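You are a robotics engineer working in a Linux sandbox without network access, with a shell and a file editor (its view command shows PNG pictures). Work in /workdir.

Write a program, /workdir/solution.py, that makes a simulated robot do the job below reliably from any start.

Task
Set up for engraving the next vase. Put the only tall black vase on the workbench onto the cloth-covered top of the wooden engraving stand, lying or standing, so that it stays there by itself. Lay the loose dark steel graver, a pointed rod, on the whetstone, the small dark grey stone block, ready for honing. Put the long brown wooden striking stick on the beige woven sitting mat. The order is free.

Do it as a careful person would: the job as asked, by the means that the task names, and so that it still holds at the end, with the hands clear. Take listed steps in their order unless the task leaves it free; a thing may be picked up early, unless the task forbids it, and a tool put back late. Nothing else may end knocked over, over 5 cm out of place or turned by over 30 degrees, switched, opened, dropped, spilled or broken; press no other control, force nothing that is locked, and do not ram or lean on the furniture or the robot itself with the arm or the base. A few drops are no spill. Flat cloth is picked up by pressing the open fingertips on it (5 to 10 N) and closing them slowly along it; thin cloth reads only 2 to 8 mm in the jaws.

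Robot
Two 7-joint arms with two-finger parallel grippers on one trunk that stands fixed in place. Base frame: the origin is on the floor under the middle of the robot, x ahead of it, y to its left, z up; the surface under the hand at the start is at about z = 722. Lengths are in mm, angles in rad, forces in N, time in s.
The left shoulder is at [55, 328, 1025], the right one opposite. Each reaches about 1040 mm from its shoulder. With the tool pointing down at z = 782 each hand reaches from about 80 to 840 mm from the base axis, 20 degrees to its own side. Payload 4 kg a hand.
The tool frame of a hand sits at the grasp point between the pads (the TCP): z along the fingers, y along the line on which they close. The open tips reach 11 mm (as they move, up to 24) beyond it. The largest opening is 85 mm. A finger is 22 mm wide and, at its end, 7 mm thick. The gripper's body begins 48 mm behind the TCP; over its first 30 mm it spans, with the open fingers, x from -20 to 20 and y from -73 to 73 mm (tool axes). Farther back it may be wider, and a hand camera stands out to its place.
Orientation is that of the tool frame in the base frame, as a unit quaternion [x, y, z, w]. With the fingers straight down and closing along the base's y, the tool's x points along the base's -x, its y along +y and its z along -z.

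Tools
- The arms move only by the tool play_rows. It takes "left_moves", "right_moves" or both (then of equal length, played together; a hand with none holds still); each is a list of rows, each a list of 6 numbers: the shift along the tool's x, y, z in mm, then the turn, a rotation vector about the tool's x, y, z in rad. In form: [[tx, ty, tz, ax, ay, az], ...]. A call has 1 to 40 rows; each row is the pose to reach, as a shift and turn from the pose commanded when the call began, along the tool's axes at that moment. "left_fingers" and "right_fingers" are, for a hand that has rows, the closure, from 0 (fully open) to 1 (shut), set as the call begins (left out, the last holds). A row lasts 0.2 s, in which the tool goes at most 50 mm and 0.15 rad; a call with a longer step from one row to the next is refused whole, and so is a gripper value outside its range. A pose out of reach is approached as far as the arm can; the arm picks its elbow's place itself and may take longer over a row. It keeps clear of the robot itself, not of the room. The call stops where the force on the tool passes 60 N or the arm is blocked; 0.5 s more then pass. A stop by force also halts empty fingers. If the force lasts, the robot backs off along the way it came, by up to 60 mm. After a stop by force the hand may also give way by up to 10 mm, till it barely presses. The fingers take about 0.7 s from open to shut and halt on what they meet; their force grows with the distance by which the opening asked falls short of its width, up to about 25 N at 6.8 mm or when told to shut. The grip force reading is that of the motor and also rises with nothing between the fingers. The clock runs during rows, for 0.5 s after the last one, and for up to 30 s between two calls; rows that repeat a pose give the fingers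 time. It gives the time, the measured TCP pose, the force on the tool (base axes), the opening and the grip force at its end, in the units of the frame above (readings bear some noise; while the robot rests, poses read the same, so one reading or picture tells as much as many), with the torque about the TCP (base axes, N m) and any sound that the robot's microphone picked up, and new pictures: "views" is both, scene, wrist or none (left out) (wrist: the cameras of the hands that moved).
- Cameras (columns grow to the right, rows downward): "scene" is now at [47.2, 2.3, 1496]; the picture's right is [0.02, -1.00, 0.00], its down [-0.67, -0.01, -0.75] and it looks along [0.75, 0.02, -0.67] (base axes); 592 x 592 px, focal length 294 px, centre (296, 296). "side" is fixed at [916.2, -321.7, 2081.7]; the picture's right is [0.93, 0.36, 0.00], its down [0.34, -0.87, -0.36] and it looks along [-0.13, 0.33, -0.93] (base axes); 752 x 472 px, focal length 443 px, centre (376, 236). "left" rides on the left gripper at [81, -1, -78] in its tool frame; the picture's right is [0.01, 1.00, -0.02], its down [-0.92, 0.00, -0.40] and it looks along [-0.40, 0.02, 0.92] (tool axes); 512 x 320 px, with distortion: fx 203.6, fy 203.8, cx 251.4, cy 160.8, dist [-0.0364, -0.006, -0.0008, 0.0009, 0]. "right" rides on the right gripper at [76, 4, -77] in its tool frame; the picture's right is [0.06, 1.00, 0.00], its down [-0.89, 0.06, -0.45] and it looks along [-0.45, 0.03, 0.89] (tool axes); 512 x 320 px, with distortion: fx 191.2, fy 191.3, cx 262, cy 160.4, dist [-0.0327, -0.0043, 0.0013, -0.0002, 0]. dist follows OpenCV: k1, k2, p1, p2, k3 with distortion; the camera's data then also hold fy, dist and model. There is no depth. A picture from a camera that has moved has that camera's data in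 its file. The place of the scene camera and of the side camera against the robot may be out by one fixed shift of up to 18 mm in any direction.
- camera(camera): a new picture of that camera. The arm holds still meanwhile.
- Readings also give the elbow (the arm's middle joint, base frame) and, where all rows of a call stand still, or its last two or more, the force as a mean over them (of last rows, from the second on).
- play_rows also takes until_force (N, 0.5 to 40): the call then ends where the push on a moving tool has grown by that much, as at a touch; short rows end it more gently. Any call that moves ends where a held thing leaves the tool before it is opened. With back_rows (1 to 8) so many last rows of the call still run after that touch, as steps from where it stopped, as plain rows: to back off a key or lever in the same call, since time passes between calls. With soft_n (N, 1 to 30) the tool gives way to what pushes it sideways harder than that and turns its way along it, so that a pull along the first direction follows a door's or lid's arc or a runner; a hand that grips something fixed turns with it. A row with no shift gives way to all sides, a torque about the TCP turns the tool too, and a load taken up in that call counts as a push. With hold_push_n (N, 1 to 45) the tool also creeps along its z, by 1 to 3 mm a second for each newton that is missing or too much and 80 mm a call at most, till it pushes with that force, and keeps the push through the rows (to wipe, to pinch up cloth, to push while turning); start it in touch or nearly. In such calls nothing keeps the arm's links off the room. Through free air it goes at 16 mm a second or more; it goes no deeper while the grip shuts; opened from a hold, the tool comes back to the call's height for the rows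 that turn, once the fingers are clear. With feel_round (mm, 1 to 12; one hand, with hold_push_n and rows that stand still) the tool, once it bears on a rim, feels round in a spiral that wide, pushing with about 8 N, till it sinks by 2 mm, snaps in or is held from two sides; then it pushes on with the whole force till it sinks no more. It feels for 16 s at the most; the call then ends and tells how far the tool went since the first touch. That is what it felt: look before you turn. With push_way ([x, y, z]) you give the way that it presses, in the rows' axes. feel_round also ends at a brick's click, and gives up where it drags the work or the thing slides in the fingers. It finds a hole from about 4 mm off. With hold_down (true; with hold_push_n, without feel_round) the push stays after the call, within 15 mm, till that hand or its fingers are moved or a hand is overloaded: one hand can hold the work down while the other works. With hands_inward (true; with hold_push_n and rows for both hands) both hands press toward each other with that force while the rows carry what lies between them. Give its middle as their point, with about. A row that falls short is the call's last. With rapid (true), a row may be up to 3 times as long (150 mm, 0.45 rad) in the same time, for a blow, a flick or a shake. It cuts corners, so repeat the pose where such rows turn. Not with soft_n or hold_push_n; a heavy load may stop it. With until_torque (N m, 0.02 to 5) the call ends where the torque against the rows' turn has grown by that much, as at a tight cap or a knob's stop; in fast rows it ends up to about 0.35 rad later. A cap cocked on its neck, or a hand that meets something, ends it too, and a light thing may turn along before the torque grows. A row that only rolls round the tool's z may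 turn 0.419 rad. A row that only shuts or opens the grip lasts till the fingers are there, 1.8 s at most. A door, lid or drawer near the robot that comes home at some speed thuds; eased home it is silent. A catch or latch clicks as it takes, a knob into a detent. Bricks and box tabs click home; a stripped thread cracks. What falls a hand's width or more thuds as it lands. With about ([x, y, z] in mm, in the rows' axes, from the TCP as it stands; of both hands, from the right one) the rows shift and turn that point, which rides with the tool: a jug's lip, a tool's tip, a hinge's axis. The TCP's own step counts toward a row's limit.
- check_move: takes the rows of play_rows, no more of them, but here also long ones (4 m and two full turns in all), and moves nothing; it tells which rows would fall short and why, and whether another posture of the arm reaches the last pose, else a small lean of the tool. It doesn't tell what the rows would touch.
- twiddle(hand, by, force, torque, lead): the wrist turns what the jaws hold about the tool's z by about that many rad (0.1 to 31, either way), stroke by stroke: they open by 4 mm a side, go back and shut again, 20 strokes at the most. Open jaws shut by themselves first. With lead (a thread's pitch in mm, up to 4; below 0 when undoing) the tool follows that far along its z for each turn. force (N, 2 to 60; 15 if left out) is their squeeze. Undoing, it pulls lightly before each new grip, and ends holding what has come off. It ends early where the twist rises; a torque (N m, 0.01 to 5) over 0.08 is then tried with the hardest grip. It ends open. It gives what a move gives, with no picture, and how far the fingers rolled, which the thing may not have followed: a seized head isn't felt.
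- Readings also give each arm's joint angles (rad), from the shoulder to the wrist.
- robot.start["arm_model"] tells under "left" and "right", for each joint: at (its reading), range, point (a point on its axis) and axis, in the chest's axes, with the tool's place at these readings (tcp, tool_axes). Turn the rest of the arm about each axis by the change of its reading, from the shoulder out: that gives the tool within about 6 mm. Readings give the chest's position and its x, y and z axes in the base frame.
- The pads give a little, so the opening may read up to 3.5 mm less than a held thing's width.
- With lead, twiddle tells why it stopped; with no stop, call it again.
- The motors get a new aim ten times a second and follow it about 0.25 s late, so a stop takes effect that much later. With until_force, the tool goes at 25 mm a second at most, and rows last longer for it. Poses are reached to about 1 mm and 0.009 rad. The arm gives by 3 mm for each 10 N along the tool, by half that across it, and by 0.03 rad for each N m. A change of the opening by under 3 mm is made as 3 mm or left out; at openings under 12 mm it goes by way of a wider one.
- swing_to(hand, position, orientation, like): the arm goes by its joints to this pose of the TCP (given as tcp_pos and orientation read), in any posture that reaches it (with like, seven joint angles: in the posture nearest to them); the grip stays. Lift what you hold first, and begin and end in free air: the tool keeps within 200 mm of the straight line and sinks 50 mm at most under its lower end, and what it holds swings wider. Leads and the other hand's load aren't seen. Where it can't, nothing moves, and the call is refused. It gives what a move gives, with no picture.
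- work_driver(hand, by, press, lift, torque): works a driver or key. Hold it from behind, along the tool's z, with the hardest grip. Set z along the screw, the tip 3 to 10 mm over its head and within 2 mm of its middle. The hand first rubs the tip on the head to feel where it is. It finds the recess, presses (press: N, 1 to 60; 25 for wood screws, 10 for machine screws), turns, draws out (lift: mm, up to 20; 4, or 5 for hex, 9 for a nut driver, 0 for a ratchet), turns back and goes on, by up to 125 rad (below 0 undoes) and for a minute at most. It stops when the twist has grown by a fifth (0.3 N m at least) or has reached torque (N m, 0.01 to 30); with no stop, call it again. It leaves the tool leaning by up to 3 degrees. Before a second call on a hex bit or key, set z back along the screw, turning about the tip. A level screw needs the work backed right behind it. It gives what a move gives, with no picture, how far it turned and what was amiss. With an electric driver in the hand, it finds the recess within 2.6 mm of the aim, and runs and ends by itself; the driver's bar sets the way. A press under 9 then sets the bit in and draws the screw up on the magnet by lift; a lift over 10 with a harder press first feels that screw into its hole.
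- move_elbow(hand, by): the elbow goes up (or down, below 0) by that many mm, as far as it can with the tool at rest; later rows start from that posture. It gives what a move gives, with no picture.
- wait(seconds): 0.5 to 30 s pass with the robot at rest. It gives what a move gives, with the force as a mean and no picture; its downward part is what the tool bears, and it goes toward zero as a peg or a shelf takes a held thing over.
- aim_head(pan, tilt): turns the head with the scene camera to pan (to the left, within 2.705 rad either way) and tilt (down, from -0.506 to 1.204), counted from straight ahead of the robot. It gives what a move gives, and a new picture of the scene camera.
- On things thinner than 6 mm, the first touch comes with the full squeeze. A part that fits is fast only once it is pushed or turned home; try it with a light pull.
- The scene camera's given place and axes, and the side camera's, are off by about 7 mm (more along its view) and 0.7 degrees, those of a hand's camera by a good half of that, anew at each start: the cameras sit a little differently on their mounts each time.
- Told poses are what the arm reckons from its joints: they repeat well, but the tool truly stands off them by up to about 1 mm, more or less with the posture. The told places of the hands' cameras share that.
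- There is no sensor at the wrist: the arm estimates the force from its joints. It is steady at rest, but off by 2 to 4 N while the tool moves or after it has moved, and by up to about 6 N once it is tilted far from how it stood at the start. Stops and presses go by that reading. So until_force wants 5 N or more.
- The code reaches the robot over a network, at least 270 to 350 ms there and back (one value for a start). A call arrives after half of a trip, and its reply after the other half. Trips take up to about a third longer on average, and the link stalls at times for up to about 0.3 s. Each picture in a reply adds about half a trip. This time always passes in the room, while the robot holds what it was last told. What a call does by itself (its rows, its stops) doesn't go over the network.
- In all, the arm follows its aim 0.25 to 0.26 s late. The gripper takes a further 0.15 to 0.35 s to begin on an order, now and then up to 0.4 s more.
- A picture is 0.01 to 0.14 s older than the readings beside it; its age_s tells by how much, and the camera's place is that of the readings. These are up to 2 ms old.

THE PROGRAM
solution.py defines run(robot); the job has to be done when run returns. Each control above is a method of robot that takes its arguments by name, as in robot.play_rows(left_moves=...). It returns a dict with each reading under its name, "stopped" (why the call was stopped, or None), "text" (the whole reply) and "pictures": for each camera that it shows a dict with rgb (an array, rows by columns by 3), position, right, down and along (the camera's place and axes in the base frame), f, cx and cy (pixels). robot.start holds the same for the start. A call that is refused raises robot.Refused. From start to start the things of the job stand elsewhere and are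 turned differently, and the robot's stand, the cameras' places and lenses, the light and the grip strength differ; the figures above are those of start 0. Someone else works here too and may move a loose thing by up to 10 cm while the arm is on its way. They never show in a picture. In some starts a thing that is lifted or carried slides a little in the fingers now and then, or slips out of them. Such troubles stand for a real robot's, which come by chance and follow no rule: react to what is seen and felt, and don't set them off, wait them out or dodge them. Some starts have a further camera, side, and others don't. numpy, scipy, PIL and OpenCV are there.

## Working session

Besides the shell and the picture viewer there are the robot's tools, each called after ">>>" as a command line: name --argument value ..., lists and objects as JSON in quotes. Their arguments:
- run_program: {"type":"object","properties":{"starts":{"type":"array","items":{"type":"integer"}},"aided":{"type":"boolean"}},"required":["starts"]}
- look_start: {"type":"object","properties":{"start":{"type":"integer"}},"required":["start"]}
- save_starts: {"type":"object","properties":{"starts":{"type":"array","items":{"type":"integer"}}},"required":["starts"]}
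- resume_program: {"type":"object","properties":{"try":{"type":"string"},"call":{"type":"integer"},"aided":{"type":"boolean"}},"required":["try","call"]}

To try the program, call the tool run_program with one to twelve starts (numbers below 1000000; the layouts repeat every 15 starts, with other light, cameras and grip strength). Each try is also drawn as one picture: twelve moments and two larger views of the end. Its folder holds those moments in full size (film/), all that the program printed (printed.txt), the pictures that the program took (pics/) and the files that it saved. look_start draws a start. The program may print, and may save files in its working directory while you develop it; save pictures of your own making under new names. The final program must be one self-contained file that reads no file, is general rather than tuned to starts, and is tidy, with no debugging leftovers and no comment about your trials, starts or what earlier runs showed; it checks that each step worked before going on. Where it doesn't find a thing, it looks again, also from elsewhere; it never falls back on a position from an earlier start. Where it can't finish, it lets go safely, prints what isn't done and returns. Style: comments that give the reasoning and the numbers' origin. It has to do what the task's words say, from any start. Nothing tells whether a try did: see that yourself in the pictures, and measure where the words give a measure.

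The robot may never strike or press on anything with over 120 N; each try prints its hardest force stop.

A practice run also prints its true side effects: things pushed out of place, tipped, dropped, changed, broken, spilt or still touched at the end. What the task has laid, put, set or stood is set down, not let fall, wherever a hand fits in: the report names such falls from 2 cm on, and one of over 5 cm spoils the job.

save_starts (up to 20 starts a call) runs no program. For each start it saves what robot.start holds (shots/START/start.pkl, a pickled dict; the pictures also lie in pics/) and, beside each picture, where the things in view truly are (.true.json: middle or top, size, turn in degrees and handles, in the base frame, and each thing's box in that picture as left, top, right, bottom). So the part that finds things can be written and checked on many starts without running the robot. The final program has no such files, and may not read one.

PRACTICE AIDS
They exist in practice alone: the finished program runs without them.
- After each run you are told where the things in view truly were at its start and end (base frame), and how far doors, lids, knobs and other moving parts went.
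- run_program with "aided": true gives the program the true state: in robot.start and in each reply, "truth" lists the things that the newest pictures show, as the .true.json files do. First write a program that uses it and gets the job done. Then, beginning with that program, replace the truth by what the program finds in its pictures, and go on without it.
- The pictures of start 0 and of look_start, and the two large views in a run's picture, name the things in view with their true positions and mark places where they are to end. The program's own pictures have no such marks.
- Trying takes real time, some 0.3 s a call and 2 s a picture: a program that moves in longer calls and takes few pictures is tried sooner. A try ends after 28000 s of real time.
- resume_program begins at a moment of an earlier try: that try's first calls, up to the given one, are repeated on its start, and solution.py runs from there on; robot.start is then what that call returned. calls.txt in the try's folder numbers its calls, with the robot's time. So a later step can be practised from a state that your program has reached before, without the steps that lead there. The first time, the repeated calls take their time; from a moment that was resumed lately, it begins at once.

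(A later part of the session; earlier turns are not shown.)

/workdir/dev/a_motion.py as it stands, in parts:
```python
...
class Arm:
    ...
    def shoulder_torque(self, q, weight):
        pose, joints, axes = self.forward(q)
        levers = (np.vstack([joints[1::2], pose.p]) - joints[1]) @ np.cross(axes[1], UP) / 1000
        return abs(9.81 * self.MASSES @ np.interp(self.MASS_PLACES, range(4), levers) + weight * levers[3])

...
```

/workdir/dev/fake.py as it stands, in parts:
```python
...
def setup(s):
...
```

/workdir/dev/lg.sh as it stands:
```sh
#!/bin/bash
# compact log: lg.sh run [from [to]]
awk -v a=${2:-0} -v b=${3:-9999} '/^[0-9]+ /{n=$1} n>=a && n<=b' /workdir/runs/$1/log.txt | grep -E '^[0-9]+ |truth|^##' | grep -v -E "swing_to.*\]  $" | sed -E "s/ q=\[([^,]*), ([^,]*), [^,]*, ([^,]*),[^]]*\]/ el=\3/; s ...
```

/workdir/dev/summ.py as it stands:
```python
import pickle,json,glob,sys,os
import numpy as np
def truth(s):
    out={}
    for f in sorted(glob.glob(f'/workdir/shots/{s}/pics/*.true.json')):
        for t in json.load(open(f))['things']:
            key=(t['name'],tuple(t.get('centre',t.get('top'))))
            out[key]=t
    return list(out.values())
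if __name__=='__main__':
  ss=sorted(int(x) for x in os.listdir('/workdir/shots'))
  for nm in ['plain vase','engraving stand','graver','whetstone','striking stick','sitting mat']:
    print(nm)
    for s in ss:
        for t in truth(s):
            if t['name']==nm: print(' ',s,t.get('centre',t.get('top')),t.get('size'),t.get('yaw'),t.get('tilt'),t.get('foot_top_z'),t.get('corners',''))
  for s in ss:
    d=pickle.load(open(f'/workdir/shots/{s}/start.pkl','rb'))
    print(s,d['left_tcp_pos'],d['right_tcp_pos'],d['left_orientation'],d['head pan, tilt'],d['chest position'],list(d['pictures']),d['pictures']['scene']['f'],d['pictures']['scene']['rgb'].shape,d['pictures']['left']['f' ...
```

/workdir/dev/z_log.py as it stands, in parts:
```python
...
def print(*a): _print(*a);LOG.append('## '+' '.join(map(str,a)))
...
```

>>> run_program --starts '[15,16,17,18,19,20,21,22]' --aided true

```text
start 15: the program ran to its end; ended at 365 s after 141 calls; force stops 0; side effects: none; picture: runs/010_start15/film.png
truly, at the start (base frame, mm): plain vase middle [804.0, -320.0, 925.0], turned -57.0 degrees; engraving stand top [958.0, 222.0, 1060.0], turned -91.0 degrees; graver middle [397.0, 79.0, 728.0], turned -30.0 degrees; whetstone middle [632.0, -315.0, 732.0], turned -45.0 degrees; striking stick middle [1013.0, -28.0, 740.0], turned 148.0 degrees; sitting mat middle [604.0, 154.0, 724.0], its own corners [[487.0, 434.0, 724.0], [466.0, -121.0, 724.0], [727.0, -103.0, 724.0], [740.0, 409.0, 724.0]], 100% lying open; earphone case lid middle [528.0, -356.0, 741.0], turned to 27.9 degrees (shut 0.0, open 100.0); earphone case middle [519.0, -328.0, 735.0], turned -163.0 degrees; mobile phone middle [617.0, -459.0, 751.0], turned -17.0 degrees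; earphone case middle [626.0, -166.0, 734.0], turned -102.0 degrees
truly, at the end (base frame, mm): plain vase middle [867.0, 273.0, 1257.0], turned -4.0 degrees; engraving stand top [958.0, 222.0, 1060.0], turned -91.0 degrees; graver middle [640.0, -323.0, 745.0], turned -45.0 degrees; whetstone middle [632.0, -315.0, 732.0], turned -45.0 degrees; striking stick middle [599.0, 154.0, 742.0], turned -90.0 degrees; sitting mat middle [604.0, 155.0, 724.0], its own corners [[487.0, 434.0, 724.0], [466.0, -119.0, 724.0], [727.0, -103.0, 724.0], [740.0, 409.0, 724.0]], 100% lying open
truly, parts that move: earphone case lid turns from 0 (shut) to 100 (open) degrees: 27.9 at the start, -0 to 27.9 on the way, 27.9 at the end; dividers leg turns from 2 (shut) to 80 (open) degrees: 52 at the start, 52 to 52 on the way, 52 at the end; earphone case lid turns from 0 (shut) to 100 (open) degrees: 27.9 at the start, 27.9 to 27.9 on the way, 27.9 at the end; earphone case lid turns from 0 (shut) to 100 (open) degrees: -0 at the start, -0 to -0 on the way, -0 at the end
weight 9.7 44.8
weight 9.299999999999999 43.9
stick plan left rake [-59.  26.  50.]
stick plan right carry [-14.   0. 100.]
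cpu 12

start 16: the program ran to its end; ended at 372 s after 148 calls; force stops 0; side effects: none; picture: runs/010_start16/film.png
truly, at the start (base frame, mm): plain vase middle [827.0, -388.0, 931.0], turned -59.0 degrees; engraving stand top [996.0, 149.0, 1066.0], turned -93.0 degrees; graver middle [506.0, -191.0, 734.0], turned -7.0 degrees; whetstone middle [690.0, -398.0, 739.0], turned 77.0 degrees; striking stick middle [964.0, -125.0, 743.0], turned 131.0 degrees; sitting mat middle [641.0, 92.0, 730.0], its own corners [[532.0, 375.0, 730.0], [495.0, -179.0, 730.0], [757.0, -169.0, 730.0], [784.0, 342.0, 730.0]], 100% lying open; earphone case middle [542.0, -388.0, 741.0], turned -165.0 degrees; earphone case lid middle [550.0, -416.0, 747.0], turned to 27.9 degrees (shut 0.0, open 100.0); earphone case lid middle [643.0, -249.0, 741.0], turned to -0.0 degrees (shut 0.0, open 100.0); earphone case middle [626.0, -228.0, 740.0], turned -143.0 degrees; mobile phone middle [636.0, -521.0, 758.0], turned -18.0 degrees
truly, at the end (base frame, mm): plain vase middle [911.0, 200.0, 1263.0], turned 14.0 degrees; engraving stand top [996.0, 149.0, 1066.0], turned -93.0 degrees; graver middle [692.0, -388.0, 752.0], turned 77.0 degrees; whetstone middle [690.0, -398.0, 739.0], turned 77.0 degrees; striking stick middle [636.0, 90.0, 745.0], turned -92.0 degrees; sitting mat middle [641.0, 92.0, 730.0], its own corners [[532.0, 375.0, 730.0], [495.0, -180.0, 730.0], [756.0, -169.0, 730.0], [784.0, 342.0, 730.0]], 100% lying open
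truly, parts that move: earphone case lid turns from 0 (shut) to 100 (open) degrees: 27.9 at the start, 27.9 to 27.9 on the way, 27.9 at the end; earphone case lid turns from 0 (shut) to 100 (open) degrees: -0 at the start, -0 to -0 on the way, -0 at the end; earphone case lid turns from 0 (shut) to 100 (open) degrees: 27.9 at the start, -0 to 27.9 on the way, 27.9 at the end; dividers leg turns from 2 (shut) to 80 (open) degrees: 52 at the start, 52 to 52 on the way, 52 at the end; earphone case ring turns from 0 (shut) to 75 (open) degrees: -0.1 at the start, -0.1 to -0.1 on the way, -0.1 at the end; earphone case ring turns from 0 (shut) to 75 (open) degrees: -0.2 at the start, -0.2 to -0.2 on the way, -0.2 at the end; earphone case ring turns from 0 (shut) to 75 (open) degrees: -0.1 at the start, -0.1 to -0.1 on the way, -0.1 at the end; earphone case lid turns from 0 (shut) to 100 (open) degrees: 27.9 at the start, 27.9 to 27.9 on the way, 27.9 at the end
weight 9.0 44.5
weight 10.0 44.5
stick plan right rake [-84.  26.  52.]
stick plan right carry [-14.   0.  89.]
TROUBLE the right arm stopped: stopped in row 6 (right hand): the held thing left the tool; the commanded pose is now the measured one
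stick plan right carry [-14.   0.  89.]
cpu 7

start 17: the program ran to its end; ended at 342 s after 135 calls; force stops 0; side effects: none; picture: runs/010_start17/film.png
truly, at the start (base frame, mm): plain vase middle [790.0, -289.0, 916.0], turned -57.0 degrees; engraving stand top [944.0, 253.0, 1051.0], turned -91.0 degrees; graver middle [284.0, 23.0, 719.0], turned 100.0 degrees; whetstone middle [431.0, -316.0, 724.0], turned -87.0 degrees; striking stick middle [1032.0, -83.0, 730.0], turned 154.0 degrees; sitting mat middle [590.0, 185.0, 715.0], its own corners [[474.0, 465.0, 715.0], [452.0, -90.0, 715.0], [714.0, -72.0, 715.0], [727.0, 440.0, 715.0]], 100% lying open; earphone case lid middle [513.0, -323.0, 730.0], turned to 28.0 degrees (shut 0.0, open 100.0); earphone case middle [505.0, -298.0, 725.0], turned -163.0 degrees; mobile phone middle [603.0, -427.0, 742.0], turned -17.0 degrees
truly, at the end (base frame, mm): plain vase middle [861.0, 304.0, 1248.0], turned -3.0 degrees; engraving stand top [944.0, 253.0, 1051.0], turned -91.0 degrees; graver middle [432.0, -305.0, 737.0], turned 93.0 degrees; whetstone middle [431.0, -316.0, 724.0], turned -87.0 degrees; striking stick middle [584.0, 126.0, 732.0], turned -91.0 degrees; sitting mat middle [590.0, 186.0, 715.0], its own corners [[474.0, 465.0, 715.0], [452.0, -88.0, 715.0], [713.0, -72.0, 715.0], [727.0, 440.0, 715.0]], 100% lying open
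truly, parts that move: earphone case lid turns from 0 (shut) to 100 (open) degrees: 28 at the start, -0 to 28 on the way, -0 at the end; dividers leg turns from 2 (shut) to 80 (open) degrees: 52 at the start, 52 to 52 on the way, 52 at the end; earphone case lid turns from 0 (shut) to 100 (open) degrees: 28 at the start, 28 to 28 on the way, 28 at the end; earphone case lid turns from 0 (shut) to 100 (open) degrees: -0 at the start, -0 to -0 on the way, -0 at the end; earphone case ring turns from 0 (shut) to 75 (open) degrees: -0 at the start, -0 to -0 on the way, -0 at the end; earphone case ring turns from 0 (shut) to 75 (open) degrees: -0 at the start, -0 to -0 on the way, -0 at the end; earphone case ring turns from 0 (shut) to 75 (open) degrees: -0 at the start, -0 to -0 on the way, -0 at the end
weight 7.6 44.8
weight 8.3 44.0
stick plan left draw [-88.   0.  47.]
stick plan left carry [-14.   0.  94.]
cpu 10

start 18: the program ran to its end; ended at 496 s after 200 calls; force stops 0; side effects: none; picture: runs/010_start18/film.png
truly, at the start (base frame, mm): plain vase middle [823.0, -329.0, 930.0], turned -57.0 degrees; engraving stand top [975.0, 212.0, 1065.0], turned -91.0 degrees; graver middle [374.0, 58.0, 733.0], turned -133.0 degrees; whetstone middle [665.0, -273.0, 738.0], turned -147.0 degrees; striking stick middle [1010.0, -87.0, 744.0], turned -128.0 degrees; sitting mat middle [622.0, 144.0, 729.0], its own corners [[504.0, 424.0, 729.0], [484.0, -131.0, 729.0], [746.0, -113.0, 729.0], [758.0, 399.0, 729.0]], 100% lying open; earphone case lid middle [546.0, -365.0, 745.0], turned to 28.0 degrees (shut 0.0, open 100.0); earphone case middle [538.0, -339.0, 739.0], turned -163.0 degrees
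truly, at the end (base frame, mm): plain vase middle [892.0, 262.0, 1262.0], turned 21.0 degrees; engraving stand top [975.0, 212.0, 1065.0], turned -91.0 degrees; graver middle [656.0, -278.0, 751.0], turned -147.0 degrees; whetstone middle [666.0, -272.0, 738.0], turned -148.0 degrees; striking stick middle [1006.0, -98.0, 744.0], turned -137.0 degrees; sitting mat middle [622.0, 144.0, 729.0], its own corners [[504.0, 423.0, 729.0], [484.0, -131.0, 729.0], [746.0, -113.0, 729.0], [758.0, 399.0, 729.0]], 100% lying open
truly, parts that move: earphone case lid turns from 0 (shut) to 100 (open) degrees: 28 at the start, -0 to 28 on the way, -0 at the end; earphone case lid turns from 0 (shut) to 100 (open) degrees: -0 at the start, -0 to -0 on the way, -0 at the end; earphone case lid turns from 0 (shut) to 100 (open) degrees: 28 at the start, 28 to 28 on the way, 28 at the end; dividers leg turns from 2 (shut) to 80 (open) degrees: 52 at the start, 52 to 52 on the way, 52 at the end; earphone case ring turns from 0 (shut) to 75 (open) degrees: -0 at the start, -0 to -0 on the way, -0 at the end
weight 8.8 44.4
weight 9.7 44.1
stick plan right carry [-54.   0.  88.]
TROUBLE the right arm stopped: stopped in row 8 (right hand): the arm was blocked; the commanded pose is now the measured one
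stick plan right carry [-34.  -0.  87.]
TROUBLE the right arm stopped: stopped in row 7 (right hand): the arm was blocked; the commanded pose is now the measured one
stick plan right carry [-34.  -0.  87.]
TROUBLE the right arm stopped: stopped in row 7 (right hand): the arm was blocked; the commanded pose is now the measured one
stick plan right carry [-34.  -0.  87.]
TROUBLE the right arm stopped: stopped in row 7 (right hand): the arm was blocked; the commanded pose is now the measured one
stick plan right carry [-34.   0.  88.]
TROUBLE the right arm stopped: stopped in row 8 (right hand): the arm was blocked; the commanded pose is now the measured one
cpu 6

start 19: the program ran to its end; ended at 317 s after 128 calls; force stops 0; side effects: none; picture: runs/010_start19/film.png
truly, at the start (base frame, mm): plain vase middle [819.0, -340.0, 913.0], turned -57.0 degrees; engraving stand top [968.0, 203.0, 1048.0], turned -91.0 degrees; graver middle [405.0, -111.0, 716.0], turned -45.0 degrees; whetstone middle [659.0, -364.0, 721.0], turned 17.0 degrees; striking stick middle [1120.0, -55.0, 726.0], turned 46.0 degrees; sitting mat middle [614.0, 132.0, 712.0], its own corners [[495.0, 410.0, 712.0], [479.0, -145.0, 712.0], [740.0, -124.0, 712.0], [748.0, 388.0, 712.0]], 100% lying open; earphone case lid middle [543.0, -379.0, 728.0], turned to 28.0 degrees (shut 0.0, open 100.0); earphone case middle [534.0, -351.0, 723.0], turned -163.0 degrees
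truly, at the end (base frame, mm): plain vase middle [859.0, 253.0, 1243.0], turned 19.0 degrees; engraving stand top [968.0, 203.0, 1048.0], turned -91.0 degrees; graver middle [671.0, -360.0, 733.0], turned 17.0 degrees; whetstone middle [660.0, -363.0, 720.0], turned 17.0 degrees; striking stick middle [611.0, 133.0, 728.0], turned 89.0 degrees; sitting mat middle [614.0, 132.0, 712.0], its own corners [[495.0, 410.0, 712.0], [479.0, -144.0, 712.0], [740.0, -124.0, 712.0], [748.0, 388.0, 712.0]], 100% lying open
truly, parts that move: earphone case lid turns from 0 (shut) to 100 (open) degrees: 28 at the start, -0 to 28 on the way, 28 at the end; earphone case lid turns from 0 (shut) to 100 (open) degrees: -0 at the start, -0 to -0 on the way, -0 at the end; earphone case lid turns from 0 (shut) to 100 (open) degrees: 28 at the start, 28 to 28 on the way, 28 at the end; dividers leg turns from 2 (shut) to 80 (open) degrees: 52 at the start, 52 to 52 on the way, 52 at the end; earphone case ring turns from 0 (shut) to 75 (open) degrees: -0.1 at the start, -0.1 to -0.1 on the way, -0.1 at the end
weight 8.6 44.7
weight 9.899999999999999 44.7
stick plan right rake [124.  13.  48.]
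stick plan right carry [-14.  -0.  85.]
cpu 5

start 20: the program ran to its end; ended at 451 s after 182 calls; force stops 0; side effects: none; picture: runs/010_start20/film.png
truly, at the start (base frame, mm): plain vase middle [825.0, -655.0, 926.0], turned -58.0 degrees; engraving stand top [989.0, -117.0, 1061.0], turned -92.0 degrees; graver middle [467.0, -517.0, 729.0], turned -91.0 degrees; whetstone middle [706.0, -617.0, 733.0], turned -85.0 degrees; striking stick middle [1023.0, -443.0, 740.0], turned -21.0 degrees; sitting mat middle [634.0, -177.0, 725.0], its own corners [[523.0, 105.0, 725.0], [491.0, -450.0, 725.0], [753.0, -437.0, 725.0], [776.0, 75.0, 725.0]], 100% lying open
truly, at the end (base frame, mm): plain vase middle [882.0, -67.0, 1255.0], turned -37.0 degrees; engraving stand top [989.0, -117.0, 1061.0], turned -92.0 degrees; graver middle [707.0, -628.0, 745.0], turned -84.0 degrees; whetstone middle [706.0, -617.0, 733.0], turned -85.0 degrees; striking stick middle [1015.0, -436.0, 740.0], turned -26.0 degrees; sitting mat middle [634.0, -177.0, 725.0], its own corners [[523.0, 105.0, 725.0], [491.0, -450.0, 725.0], [752.0, -437.0, 725.0], [776.0, 74.0, 725.0]], 100% lying open
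truly, parts that move: earphone case lid turns from 0 (shut) to 100 (open) degrees: 27.9 at the start, 27.9 to 27.9 on the way, 27.9 at the end; earphone case lid turns from 0 (shut) to 100 (open) degrees: -0 at the start, -0 to -0 on the way, -0 at the end; earphone case lid turns from 0 (shut) to 100 (open) degrees: 27.9 at the start, -0 to 27.9 on the way, -0 at the end; dividers leg turns from 2 (shut) to 80 (open) degrees: 52 at the start, 52 to 52 on the way, 52 at the end; earphone case ring turns from 0 (shut) to 75 (open) degrees: -0.1 at the start, -0.1 to -0.1 on the way, -0.1 at the end; earphone case ring turns from 0 (shut) to 75 (open) degrees: -0.2 at the start, -0.2 to -0.2 on the way, -0.2 at the end; earphone case ring turns from 0 (shut) to 75 (open) degrees: -0.1 at the start, -0.1 to -0.1 on the way, -0.1 at the end
TROUBLE the vase is not seen in the same place twice
TROUBLE the vase is not seen in the same place twice
weight 9.9 44.4
stick plan right carry [ 6.  0. 86.]
TROUBLE the right arm stopped: stopped in row 9 (right hand): the arm was blocked; the commanded pose is now the measured one
stick plan right carry [ 6.  0. 86.]
TROUBLE the right arm stopped: stopped in row 8 (right hand): the arm was blocked; the commanded pose is now the measured one
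stick plan right carry [-14.  -0.  90.]
TROUBLE the right arm stopped: stopped in row 8 (right hand): the arm was blocked; the commanded pose is now the measured one
stick plan right carry [-14.  -0.  90.]
TROUBLE the right arm stopped: stopped in row 8 (right hand): the arm was blocked; the commanded pose is now the measured one
stick plan right carry [-14.  -0.  90.]
TROUBLE the right arm stopped: stopped in row 8 (right hand): the arm was blocked; the commanded pose is now the measured one
cpu 15

start 21: the program ran to its end; ended at 346 s after 139 calls; force stops 0; side effects: none; picture: runs/010_start21/film.png
truly, at the start (base frame, mm): plain vase middle [884.0, -242.0, 915.0], turned -51.0 degrees; engraving stand top [981.0, 312.0, 1050.0], turned -85.0 degrees; graver middle [493.0, -146.0, 717.0], turned 72.0 degrees; whetstone middle [717.0, -237.0, 722.0], turned 78.0 degrees; striking stick middle [1117.0, 19.0, 729.0], turned 18.0 degrees; sitting mat middle [636.0, 208.0, 713.0], its own corners [[491.0, 474.0, 714.0], [528.0, -80.0, 714.0], [786.0, -35.0, 714.0], [746.0, 476.0, 714.0]], 100% lying open
truly, at the end (base frame, mm): plain vase middle [889.0, 353.0, 1246.0], turned 0.0 degrees; engraving stand top [981.0, 312.0, 1050.0], turned -85.0 degrees; graver middle [719.0, -225.0, 734.0], turned 78.0 degrees; whetstone middle [717.0, -236.0, 722.0], turned 77.0 degrees; striking stick middle [632.0, 208.0, 731.0], turned 95.0 degrees; sitting mat middle [636.0, 208.0, 713.0], its own corners [[491.0, 474.0, 714.0], [528.0, -80.0, 714.0], [786.0, -35.0, 714.0], [746.0, 476.0, 714.0]], 100% lying open
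truly, parts that move: earphone case lid turns from 0 (shut) to 100 (open) degrees: -0 at the start, -0 to -0 on the way, -0 at the end; earphone case lid turns from 0 (shut) to 100 (open) degrees: 28 at the start, 28 to 28 on the way, 28 at the end; earphone case lid turns from 0 (shut) to 100 (open) degrees: 28 at the start, -0 to 28 on the way, 28 at the end; dividers leg turns from 2 (shut) to 80 (open) degrees: 52 at the start, 52 to 52 on the way, 52 at the end; earphone case ring turns from 0 (shut) to 75 (open) degrees: -0 at the start, -0 to -0 on the way, -0 at the end
weight 9.5 44.9
weight 7.799999999999999 43.9
stick plan right draw [132.  -0.  38.]
stick plan right carry [-14.   0.  88.]
cpu 5

start 22: the program ran to its end; ended at 481 s after 193 calls; force stops 0; side effects: none; picture: runs/010_start22/film.png
truly, at the start (base frame, mm): plain vase middle [900.0, -226.0, 930.0], turned -50.0 degrees; engraving stand top [986.0, 331.0, 1065.0], turned -84.0 degrees; graver middle [386.0, 61.0, 732.0], turned -126.0 degrees; whetstone middle [707.0, -248.0, 737.0], turned 6.0 degrees; striking stick middle [977.0, -16.0, 744.0], turned 42.0 degrees; sitting mat middle [643.0, 220.0, 729.0], its own corners [[493.0, 483.0, 729.0], [540.0, -70.0, 729.0], [797.0, -20.0, 729.0], [747.0, 490.0, 729.0]], 100% lying open
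truly, at the end (base frame, mm): plain vase middle [893.0, 370.0, 1261.0], turned 0.0 degrees; engraving stand top [986.0, 331.0, 1065.0], turned -84.0 degrees; graver middle [697.0, -250.0, 751.0], turned -174.0 degrees; whetstone middle [708.0, -248.0, 737.0], turned 5.0 degrees; striking stick middle [978.0, -20.0, 744.0], turned 31.0 degrees; sitting mat middle [643.0, 220.0, 729.0], its own corners [[493.0, 483.0, 729.0], [540.0, -70.0, 729.0], [797.0, -20.0, 729.0], [747.0, 490.0, 729.0]], 100% lying open
truly, parts that move: earphone case lid turns from 0 (shut) to 100 (open) degrees: -0 at the start, -0 to -0 on the way, -0 at the end; earphone case lid turns from 0 (shut) to 100 (open) degrees: 28 at the start, 28 to 28 on the way, 28 at the end; earphone case lid turns from 0 (shut) to 100 (open) degrees: 28 at the start, -0 to 28 on the way, 28 at the end; dividers leg turns from 2 (shut) to 80 (open) degrees: 52 at the start, 52 to 52 on the way, 52 at the end; earphone case ring turns from 0 (shut) to 75 (open) degrees: -0 at the start, -0 to -0 on the way, -0 at the end; earphone case ring turns from 0 (shut) to 75 (open) degrees: -0 at the start, -0 to -0 on the way, -0 at the end; earphone case ring turns from 0 (shut) to 75 (open) degrees: -0 at the start, -0 to -0 on the way, -0 at the end
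weight 8.600000000000001 44.5
weight 8.4 44.5
stick plan right carry [ 6.  0. 88.]
TROUBLE the right arm stopped: stopped in row 8 (right hand): the arm was blocked; the commanded pose is now the measured one
stick plan right carry [-14.   0.  88.]
TROUBLE the right arm stopped: stopped in row 6 (right hand): the arm was blocked; the commanded pose is now the measured one
stick plan right carry [-14.   0.  88.]
TROUBLE the right arm stopped: stopped in row 9 (right hand): the arm was blocked; the commanded pose is now the measured one
stick plan right carry [-14.  -0.  88.]
TROUBLE the right arm stopped: stopped in row 6 (right hand): the arm was blocked; the commanded pose is now the measured one
stick plan right carry [ 6. -0. 84.]
TROUBLE the right arm stopped: stopped in row 8 (right hand): the arm was blocked; the commanded pose is now the measured one
cpu 6
```

```bash
cd /workdir; for s in 18 20 22; do grep -m1 -A7 'stick plan' runs/010_start$s/log.txt | cut -c1-210; echo; done; grep -B6 -A8 'TROUBLE' runs/010_start16/log.txt | cut -c1-180; dev/lg.sh 010_start20 18 50 | cut -c1-120
```

```text
## stick plan right carry [-54.   0.  88.]
76 t=201.6 play_rows right {'until_force': 8} p=[973.9, -132.1, 758.8] F=[0.8, 0.0, 0.8] w=75.2 q=[0.07, 1.569, 0.18, 0.269, 2.056, -0.71, -1.791]  
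77 camera {'camera': 'right'}
78 t=204.5 play_rows right {'right_fingers': 1.0} p=[974.3, -131.6, 761.5] F=[-0.3, -0.4, 1.8] w=45.1 q=[0.066, 1.573, 0.18, 0.257, 2.054, -0.719, -1.794]  
   truth striking stick [1016.0, -91.0, 747.0] yaw -135.0 tilt 6
79 t=207.5 play_rows right {} p=[962.2, -132.2, 770.2] F=[0.9, 0.3, -2.7] w=45.1 q=[0.086, 1.501, 0.222, 0.361, 2.04, -0.737, -1.806] stopped in row 8 (right hand): the arm was blocked; the commanded pose is no
   truth striking stick [1003.0, -92.0, 753.0] yaw -135.0 tilt 6
## TROUBLE the right arm stopped: stopped in row 8 (right hand): the arm was blocked; the commanded pose is now the measured one

## stick plan right carry [ 6.  0. 86.]
72 t=194.7 play_rows right {'until_force': 8} p=[1016.4, -441.3, 750.4] F=[0.0, 0.8, 2.3] w=75.2 q=[-0.044, 1.592, -0.133, 0.257, 0.82, 0.476, -0.846]  
73 camera {'camera': 'right'}
74 t=198.2 play_rows right {'right_fingers': 1.0} p=[1017.3, -440.8, 750.6] F=[1.1, 1.9, 1.6] w=42.8 q=[-0.042, 1.6, -0.14, 0.239, 0.815, 0.485, -0.827]  
75 t=201.3 play_rows right {} p=[1003.1, -440.2, 751.2] F=[0.8, 0.0, -0.5] w=42.8 q=[-0.054, 1.541, -0.155, 0.326, 0.775, 0.513, -0.771] stopped in row 9 (right hand): the arm was blocked; the commanded pose is
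   truth striking stick [1009.0, -442.0, 740.0] yaw -20.0 tilt 1
## TROUBLE the right arm stopped: stopped in row 9 (right hand): the arm was blocked; the commanded pose is now the measured one
76 t=203.7 play_rows right {'until_force': 8} p=[1016.9, -440.5, 749.8] F=[-0.8, 0.4, 1.0] w=42.8 q=[-0.038, 1.618, -0.147, 0.188, 0.77, 0.522, -0.766] stopped in row 7 (right hand): the force on the tool chang

## stick plan right carry [ 6.  0. 88.]
77 t=204.5 play_rows right {'until_force': 8} p=[972.9, -21.0, 765.6] F=[4.4, -2.0, 6.1] w=75.1 q=[0.239, 1.569, 0.262, 0.323, 1.861, -0.518, -1.777]  
78 camera {'camera': 'right'}
79 t=207.5 play_rows right {'right_fingers': 1.0} p=[973.9, -20.0, 767.0] F=[-0.3, -1.3, 7.7] w=44.9 q=[0.237, 1.571, 0.25, 0.325, 1.847, -0.511, -1.758]  
   truth striking stick [981.0, -17.0, 745.0] yaw 41.0 tilt 1
80 t=210.4 play_rows right {} p=[961.2, -22.4, 770.5] F=[-0.2, -0.5, -0.8] w=43.6 q=[0.257, 1.504, 0.265, 0.442, 1.829, -0.52, -1.744] stopped in row 8 (right hand): the arm was blocked; the commanded pose is n
   truth striking stick [968.0, -20.0, 747.0] yaw 43.0 tilt 3
## TROUBLE the right arm stopped: stopped in row 8 (right hand): the arm was blocked; the commanded pose is now the measured one

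## stick plan right carry [-14.   0.  89.]
90 t=236.1 play_rows right {'until_force': 8} p=[921.4, -197.9, 757.8] F=[0.2, -2.6, -2.1] w=74.9 q=[0.319, 1.435, 0.042, 0.415, 0.593, 0.859, -1.091]  
91 camera {'camera': 'right'}
92 t=238.6 play_rows right {'right_fingers': 1.0} p=[921.7, -197.6, 758.4] F=[1.4, -1.6, -1.7] w=42.4 q=[0.321, 1.433, 0.044, 0.421, 0.595, 0.853, -1.096]  
93 t=240.6 play_rows right {} p=[921.6, -196.4, 819.2] F=[0.1, -1.0, -2.3] w=25.9 q=[0.318, 1.354, 0.023, 0.401, 0.569, 0.939, -1.025] stopped in row 6 (right hand): the held thing
   truth striking stick [933.0, -193.0, 743.0] yaw 152.0 tilt 0
## TROUBLE the right arm stopped: stopped in row 6 (right hand): the held thing left the tool; the commanded pose is now the measured one
94 t=244.0 play_rows right {'until_force': 8} p=[921.8, -196.3, 782.7] F=[-0.5, -1.5, -0.5] w=0.0 q=[0.321, 1.4, 0.044, 0.414, 0.572, 0.887, -1.063] stopped in row 13 (right hand):
95 t=245.8 play_rows right {'right_fingers': 0.11764705882352944} p=[921.9, -197.1, 782.5] F=[-0.2, -1.8, -1.4] w=75.2 q=[0.321, 1.398, 0.045, 0.422, 0.574, 0.88, -1.066]  
96 t=248.8 play_rows right {} p=[889.8, -180.2, 850.6] F=[2.2, -2.6, -2.7] w=75.2 q=[0.367, 1.21, 0.063, 0.632, 0.576, 0.887, -1.112]  
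97 t=251.8 swing_to right {} p=[599.9, -660.2, 1040.8] F=[0.6, -0.5, -1.3] w=75.2 q=[-0.394, 0.635, 0.024, 1.042, 0.297, 1.258, -0.559]  
98 t=254.7 swing_to right {} p=[198.4, -639.6, 1154.7] F=[-0.2, -3.5, 0.5] w=75.2 q=[-1.086, 0.056, 0.077, 1.454, -0.007, 1.63, 0.012]  
99 camera {'camera': 'scene'}
100 t=258.8 swing_to right {} p=[558.7, -601.8, 1002.1] F=[-0.7, -0.2, -1.4] w=75.2 q=[-0.473, 0.384, 0.026, 1.609, 0.012, 0.737, -0.01]  
101 t=262.4 swing_to right {} p=[745.5, -221.3, 884.1] F=[1.0, -0.9, 1.4] w=75.2 q=[0.159, 0.712, 0.007, 1.768, 0.051, -0.157, -0.051]  
19 cam scene
22 cam right
23 cam right
24 cam right
25 cam right
26 cam right
## TROUBLE the vase is not seen in the same place twice
29 cam scene
32 cam right
33 cam right
34 cam right
35 cam right
36 cam right
## TROUBLE the vase is not seen in the same place twice
39 cam scene
42 cam right
43 t=120.9 right p=[700.3 -648.9 1073.8] F=[1.0 0.3 2.4] w=85.2 el=1.827  
44 t=123.4 right {uf8} p=[739.8 -649.9 1073.9] F=[2.3 1.3 2.3] w=85.2 el=1.717  
45 cam right
46 t=126.6 right {uf8} p=[780.1 -653.0 1074.4] F=[-0.1 1.4 1.9] w=85.2 el=1.595  
47 cam right
48 t=129.7 right {uf8} p=[820.2 -655.0 1074.0] F=[1.1 1.7 2.0] w=85.2 el=1.454  
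49 cam right
50 t=132.6 right f1.0 p=[819.7 -655.4 1074.6] F=[1.1 1.5 1.6] w=44.4 el=1.456  
```

```bash
cd /workdir && cat > dev/t6.py <<'EOF'
exec(open('/workdir/dev/fake.py').read().split("if __name__")[0])
import re,glob
J=setup(0);A={a.side:a for a in J.arms};out=[]
for f in sorted(glob.glob('/workdir/runs/0*/log.txt')):
    if f<'/workdir/runs/007': continue
    last={};L=[l for l in open(f) if re.match(r'\d+ ',l)]
    for i,l in enumerate(L):
        m=re.match(r'(\d+) t=([\d.]+) (\w+) (\w+) (\{.*\}) p=(\[.*?\]) F=(\[.*?\]) w=([\d.]+) q=(\[.*?\]) (.*)',l)
        if not m: continue
        n,t,c,h,o,p,F,w,q,rest=m.groups();q=np.array(eval(q));p=np.array(eval(p));t=float(t);w=float(w)
        if h in last:
            t0,q0,p0=last[h]
            wt=0 if (w>60 or w<15 or c=='swing_to') else (2 if p[2]<900 else 9)
            T0,T1=A[h].shoulder_torque(q0,wt),A[h].shoulder_torque(q,wt)
            if q[1]<q0[1]-0.02 and c=='play_rows' and 'hold' not in o and T0>28.5:
                out.append((round((T0+T1)/2,1),round(T0,1),wt,round(q0[1]-q[1],3),round(t-t0,1),(p-p0).round().tolist(),'BLOCK' if 'blocked' in rest else 'lag' if i+1<len(L) and "1.0}" in L[i+1] and 'wait' in L[i+1] else '',f[14:25],n))
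        last[h]=(t,q,p)
for o in sorted(out): print(*o)
EOF
python3 dev/t6.py
```

```text
25.8 32.4 2 0.656 8.4 [-309.0, -0.0, 1.0]  010_start16 112
25.9 32.1 2 0.354 4.7 [-319.0, 36.0, 0.0] lag 008_start14 129
25.9 32.8 2 0.384 7.4 [-335.0, -15.0, -7.0] lag 010_start15 104
26.3 32.6 2 0.282 6.7 [-324.0, 6.0, 1.0]  010_start19 95
26.3 32.9 2 0.544 8.9 [-329.0, 28.0, 6.0]  008_start11 71
27.0 29.7 9 0.082 4.3 [-187.0, 270.0, -2.0]  010_start22 37
27.4 29.9 9 0.103 4.5 [-181.0, 273.0, 0.0]  010_start21 37
27.5 32.1 2 0.27 5.4 [-236.0, -14.0, 0.0]  010_start21 105
28.2 28.6 0 0.096 2.2 [-12.0, -9.0, 39.0] lag 010_start16 81
28.3 28.5 9 0.087 3.2 [1.0, 0.0, 46.0]  010_start16 35
28.3 32.1 2 0.255 5.7 [-272.0, -9.0, 2.0]  010_start17 103
28.4 28.6 0 0.098 2.9 [-2.0, -1.0, 97.0]  010_start17 10
28.6 28.8 9 0.033 2.4 [-0.0, -0.0, 16.0]  010_start16 33
28.8 28.9 0 0.084 2.7 [-1.0, -2.0, 98.0]  008_start11 10
28.9 28.9 0 0.072 2.6 [-0.0, -0.0, 99.0]  009_start26 10
29.2 29.2 9 0.432 6.4 [1.0, -0.0, 375.0]  007_start5/ 29
29.3 29.4 9 0.037 2.6 [-0.0, 1.0, 15.0]  007_start5/ 27
29.6 33.7 2 0.442 6.7 [-230.0, -37.0, 10.0] lag 010_start21 89
29.9 30.0 2 0.049 2.6 [0.0, -2.0, 81.0]  010_start20 179
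29.9 30.1 9 0.087 3.1 [-0.0, 1.0, 49.0]  010_start22 36
30.0 30.2 9 0.021 1.6 [-0.0, 2.0, -31.0]  010_start16 61
30.0 30.6 0 0.188 3.0 [-32.0, 17.0, 68.0]  010_start16 96
30.2 30.2 9 0.023 2.4 [0.0, -2.0, 14.0]  010_start22 34
30.2 30.3 9 0.026 2.4 [-0.0, 1.0, 14.0]  010_start20 51
30.2 30.4 9 0.075 3.1 [-1.0, 1.0, 46.0]  010_start21 36
30.2 31.1 0 0.269 3.4 [-53.0, -2.0, 60.0] lag 009_start29 28
30.2 31.1 0 0.276 3.8 [-52.0, -8.0, 70.0] lag 009_start14 28
30.3 33.6 2 0.386 5.1 [-176.0, 24.0, 20.0] lag 010_start17 87
30.4 33.0 2 0.123 5.5 [-79.0, -44.0, 0.0]  008_start14 109
30.5 30.5 9 0.162 6.9 [46.0, 590.0, -1.0]  010_start20 54
30.5 30.6 9 0.031 2.5 [1.0, -1.0, 15.0]  010_start21 34
30.6 31.3 0 0.26 3.5 [-32.0, -32.0, 68.0]  010_start18 104
30.6 31.4 0 0.274 4.0 [-36.0, -31.0, 68.0]  010_start18 146
30.7 31.4 0 0.274 3.8 [-35.0, -31.0, 68.0]  010_start18 125
30.7 31.5 0 0.31 4.0 [-31.0, -28.0, 83.0]  010_start18 83
30.7 31.6 0 0.267 3.7 [-39.0, 14.0, 71.0]  010_start20 117
30.7 31.7 0 0.29 3.6 [-37.0, -24.0, 71.0]  010_start22 105
30.8 31.6 0 0.273 3.8 [-33.0, -28.0, 68.0]  010_start22 84
30.9 31.6 0 0.313 4.2 [-33.0, -27.0, 80.0]  010_start18 167
30.9 31.7 0 0.336 4.5 [-39.0, -18.0, 70.0]  010_start22 143
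30.9 31.8 0 0.312 4.3 [-43.0, 15.0, 71.0]  010_start20 136
31.0 31.7 0 0.316 4.5 [-37.0, 16.0, 82.0]  010_start20 98
31.0 31.8 0 0.306 4.3 [-34.0, -22.0, 83.0]  010_start22 162
31.0 31.8 0 0.319 4.5 [-41.0, 17.0, 72.0]  010_start20 155
31.0 31.8 0 0.335 4.7 [-38.0, 16.0, 83.0]  010_start20 79
31.0 31.9 0 0.332 4.5 [-42.0, -21.0, 72.0]  010_start22 124
31.9 31.9 9 0.032 1.2 [2.0, -0.0, -31.0]  007_start5/ 31
32.1 32.2 2 0.07 2.0 [-0.0, 0.0, 58.0]  010_start17 102
32.2 32.3 2 0.084 1.7 [-0.0, -2.0, 56.0]  008_start14 128
32.2 32.3 2 0.091 2.1 [-0.0, 0.0, 60.0]  010_start21 104
32.3 32.3 2 0.079 2.0 [-0.0, 1.0, 61.0]  010_start16 93
32.4 32.5 2 0.082 2.6 [-0.0, 1.0, 60.0]  010_start16 111
32.6 32.7 2 0.1 2.4 [1.0, 0.0, 58.0]  010_start19 94
32.8 32.8 2 0.098 3.0 [2.0, 2.0, 67.0] lag 010_start15 101
32.9 32.9 2 0.108 3.0 [-0.0, 0.0, 56.0]  008_start11 70
33.1 33.2 2 0.061 2.0 [-10.0, -5.0, 17.0] BLOCK 007_start1/ 73
33.2 33.2 2 0.052 2.8 [-11.0, 1.0, 7.0] BLOCK 010_start18 121
33.2 33.3 2 0.059 2.8 [-10.0, -0.0, 7.0] BLOCK 010_start18 100
33.2 33.3 2 0.069 2.7 [-12.0, 1.0, 5.0] BLOCK 010_start18 142
33.2 33.3 2 0.072 3.0 [-12.0, -1.0, 9.0] BLOCK 010_start18 79
33.4 33.5 2 0.066 3.0 [-12.0, -0.0, 7.0] BLOCK 010_start18 163
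33.5 33.6 2 0.035 2.5 [-9.0, 2.0, 4.0] BLOCK 010_start22 101
33.5 33.6 2 0.062 2.5 [-10.0, 7.0, 6.0] BLOCK 007_start0/ 76
33.5 33.6 2 0.067 2.9 [-13.0, -2.0, 4.0] BLOCK 010_start22 80
33.5 33.7 2 0.059 3.0 [-13.0, -2.0, 2.0] BLOCK 010_start20 113
33.6 33.7 2 0.043 2.6 [-8.0, -2.0, 4.0] BLOCK 010_start22 139
33.6 33.7 2 0.054 3.0 [-12.0, 1.0, 1.0] BLOCK 010_start20 132
33.6 33.7 2 0.057 3.0 [-15.0, 1.0, 2.0] BLOCK 010_start20 94
33.6 33.7 2 0.059 3.1 [-14.0, 1.0, 1.0] BLOCK 010_start20 75
33.6 33.8 2 0.058 2.9 [-12.0, -4.0, 1.0] BLOCK 010_start22 158
33.7 33.8 2 0.051 3.0 [-9.0, 1.0, 2.0] BLOCK 010_start20 151
33.7 33.9 2 0.069 3.1 [-11.0, -2.0, 1.0] BLOCK 010_start22 120
```

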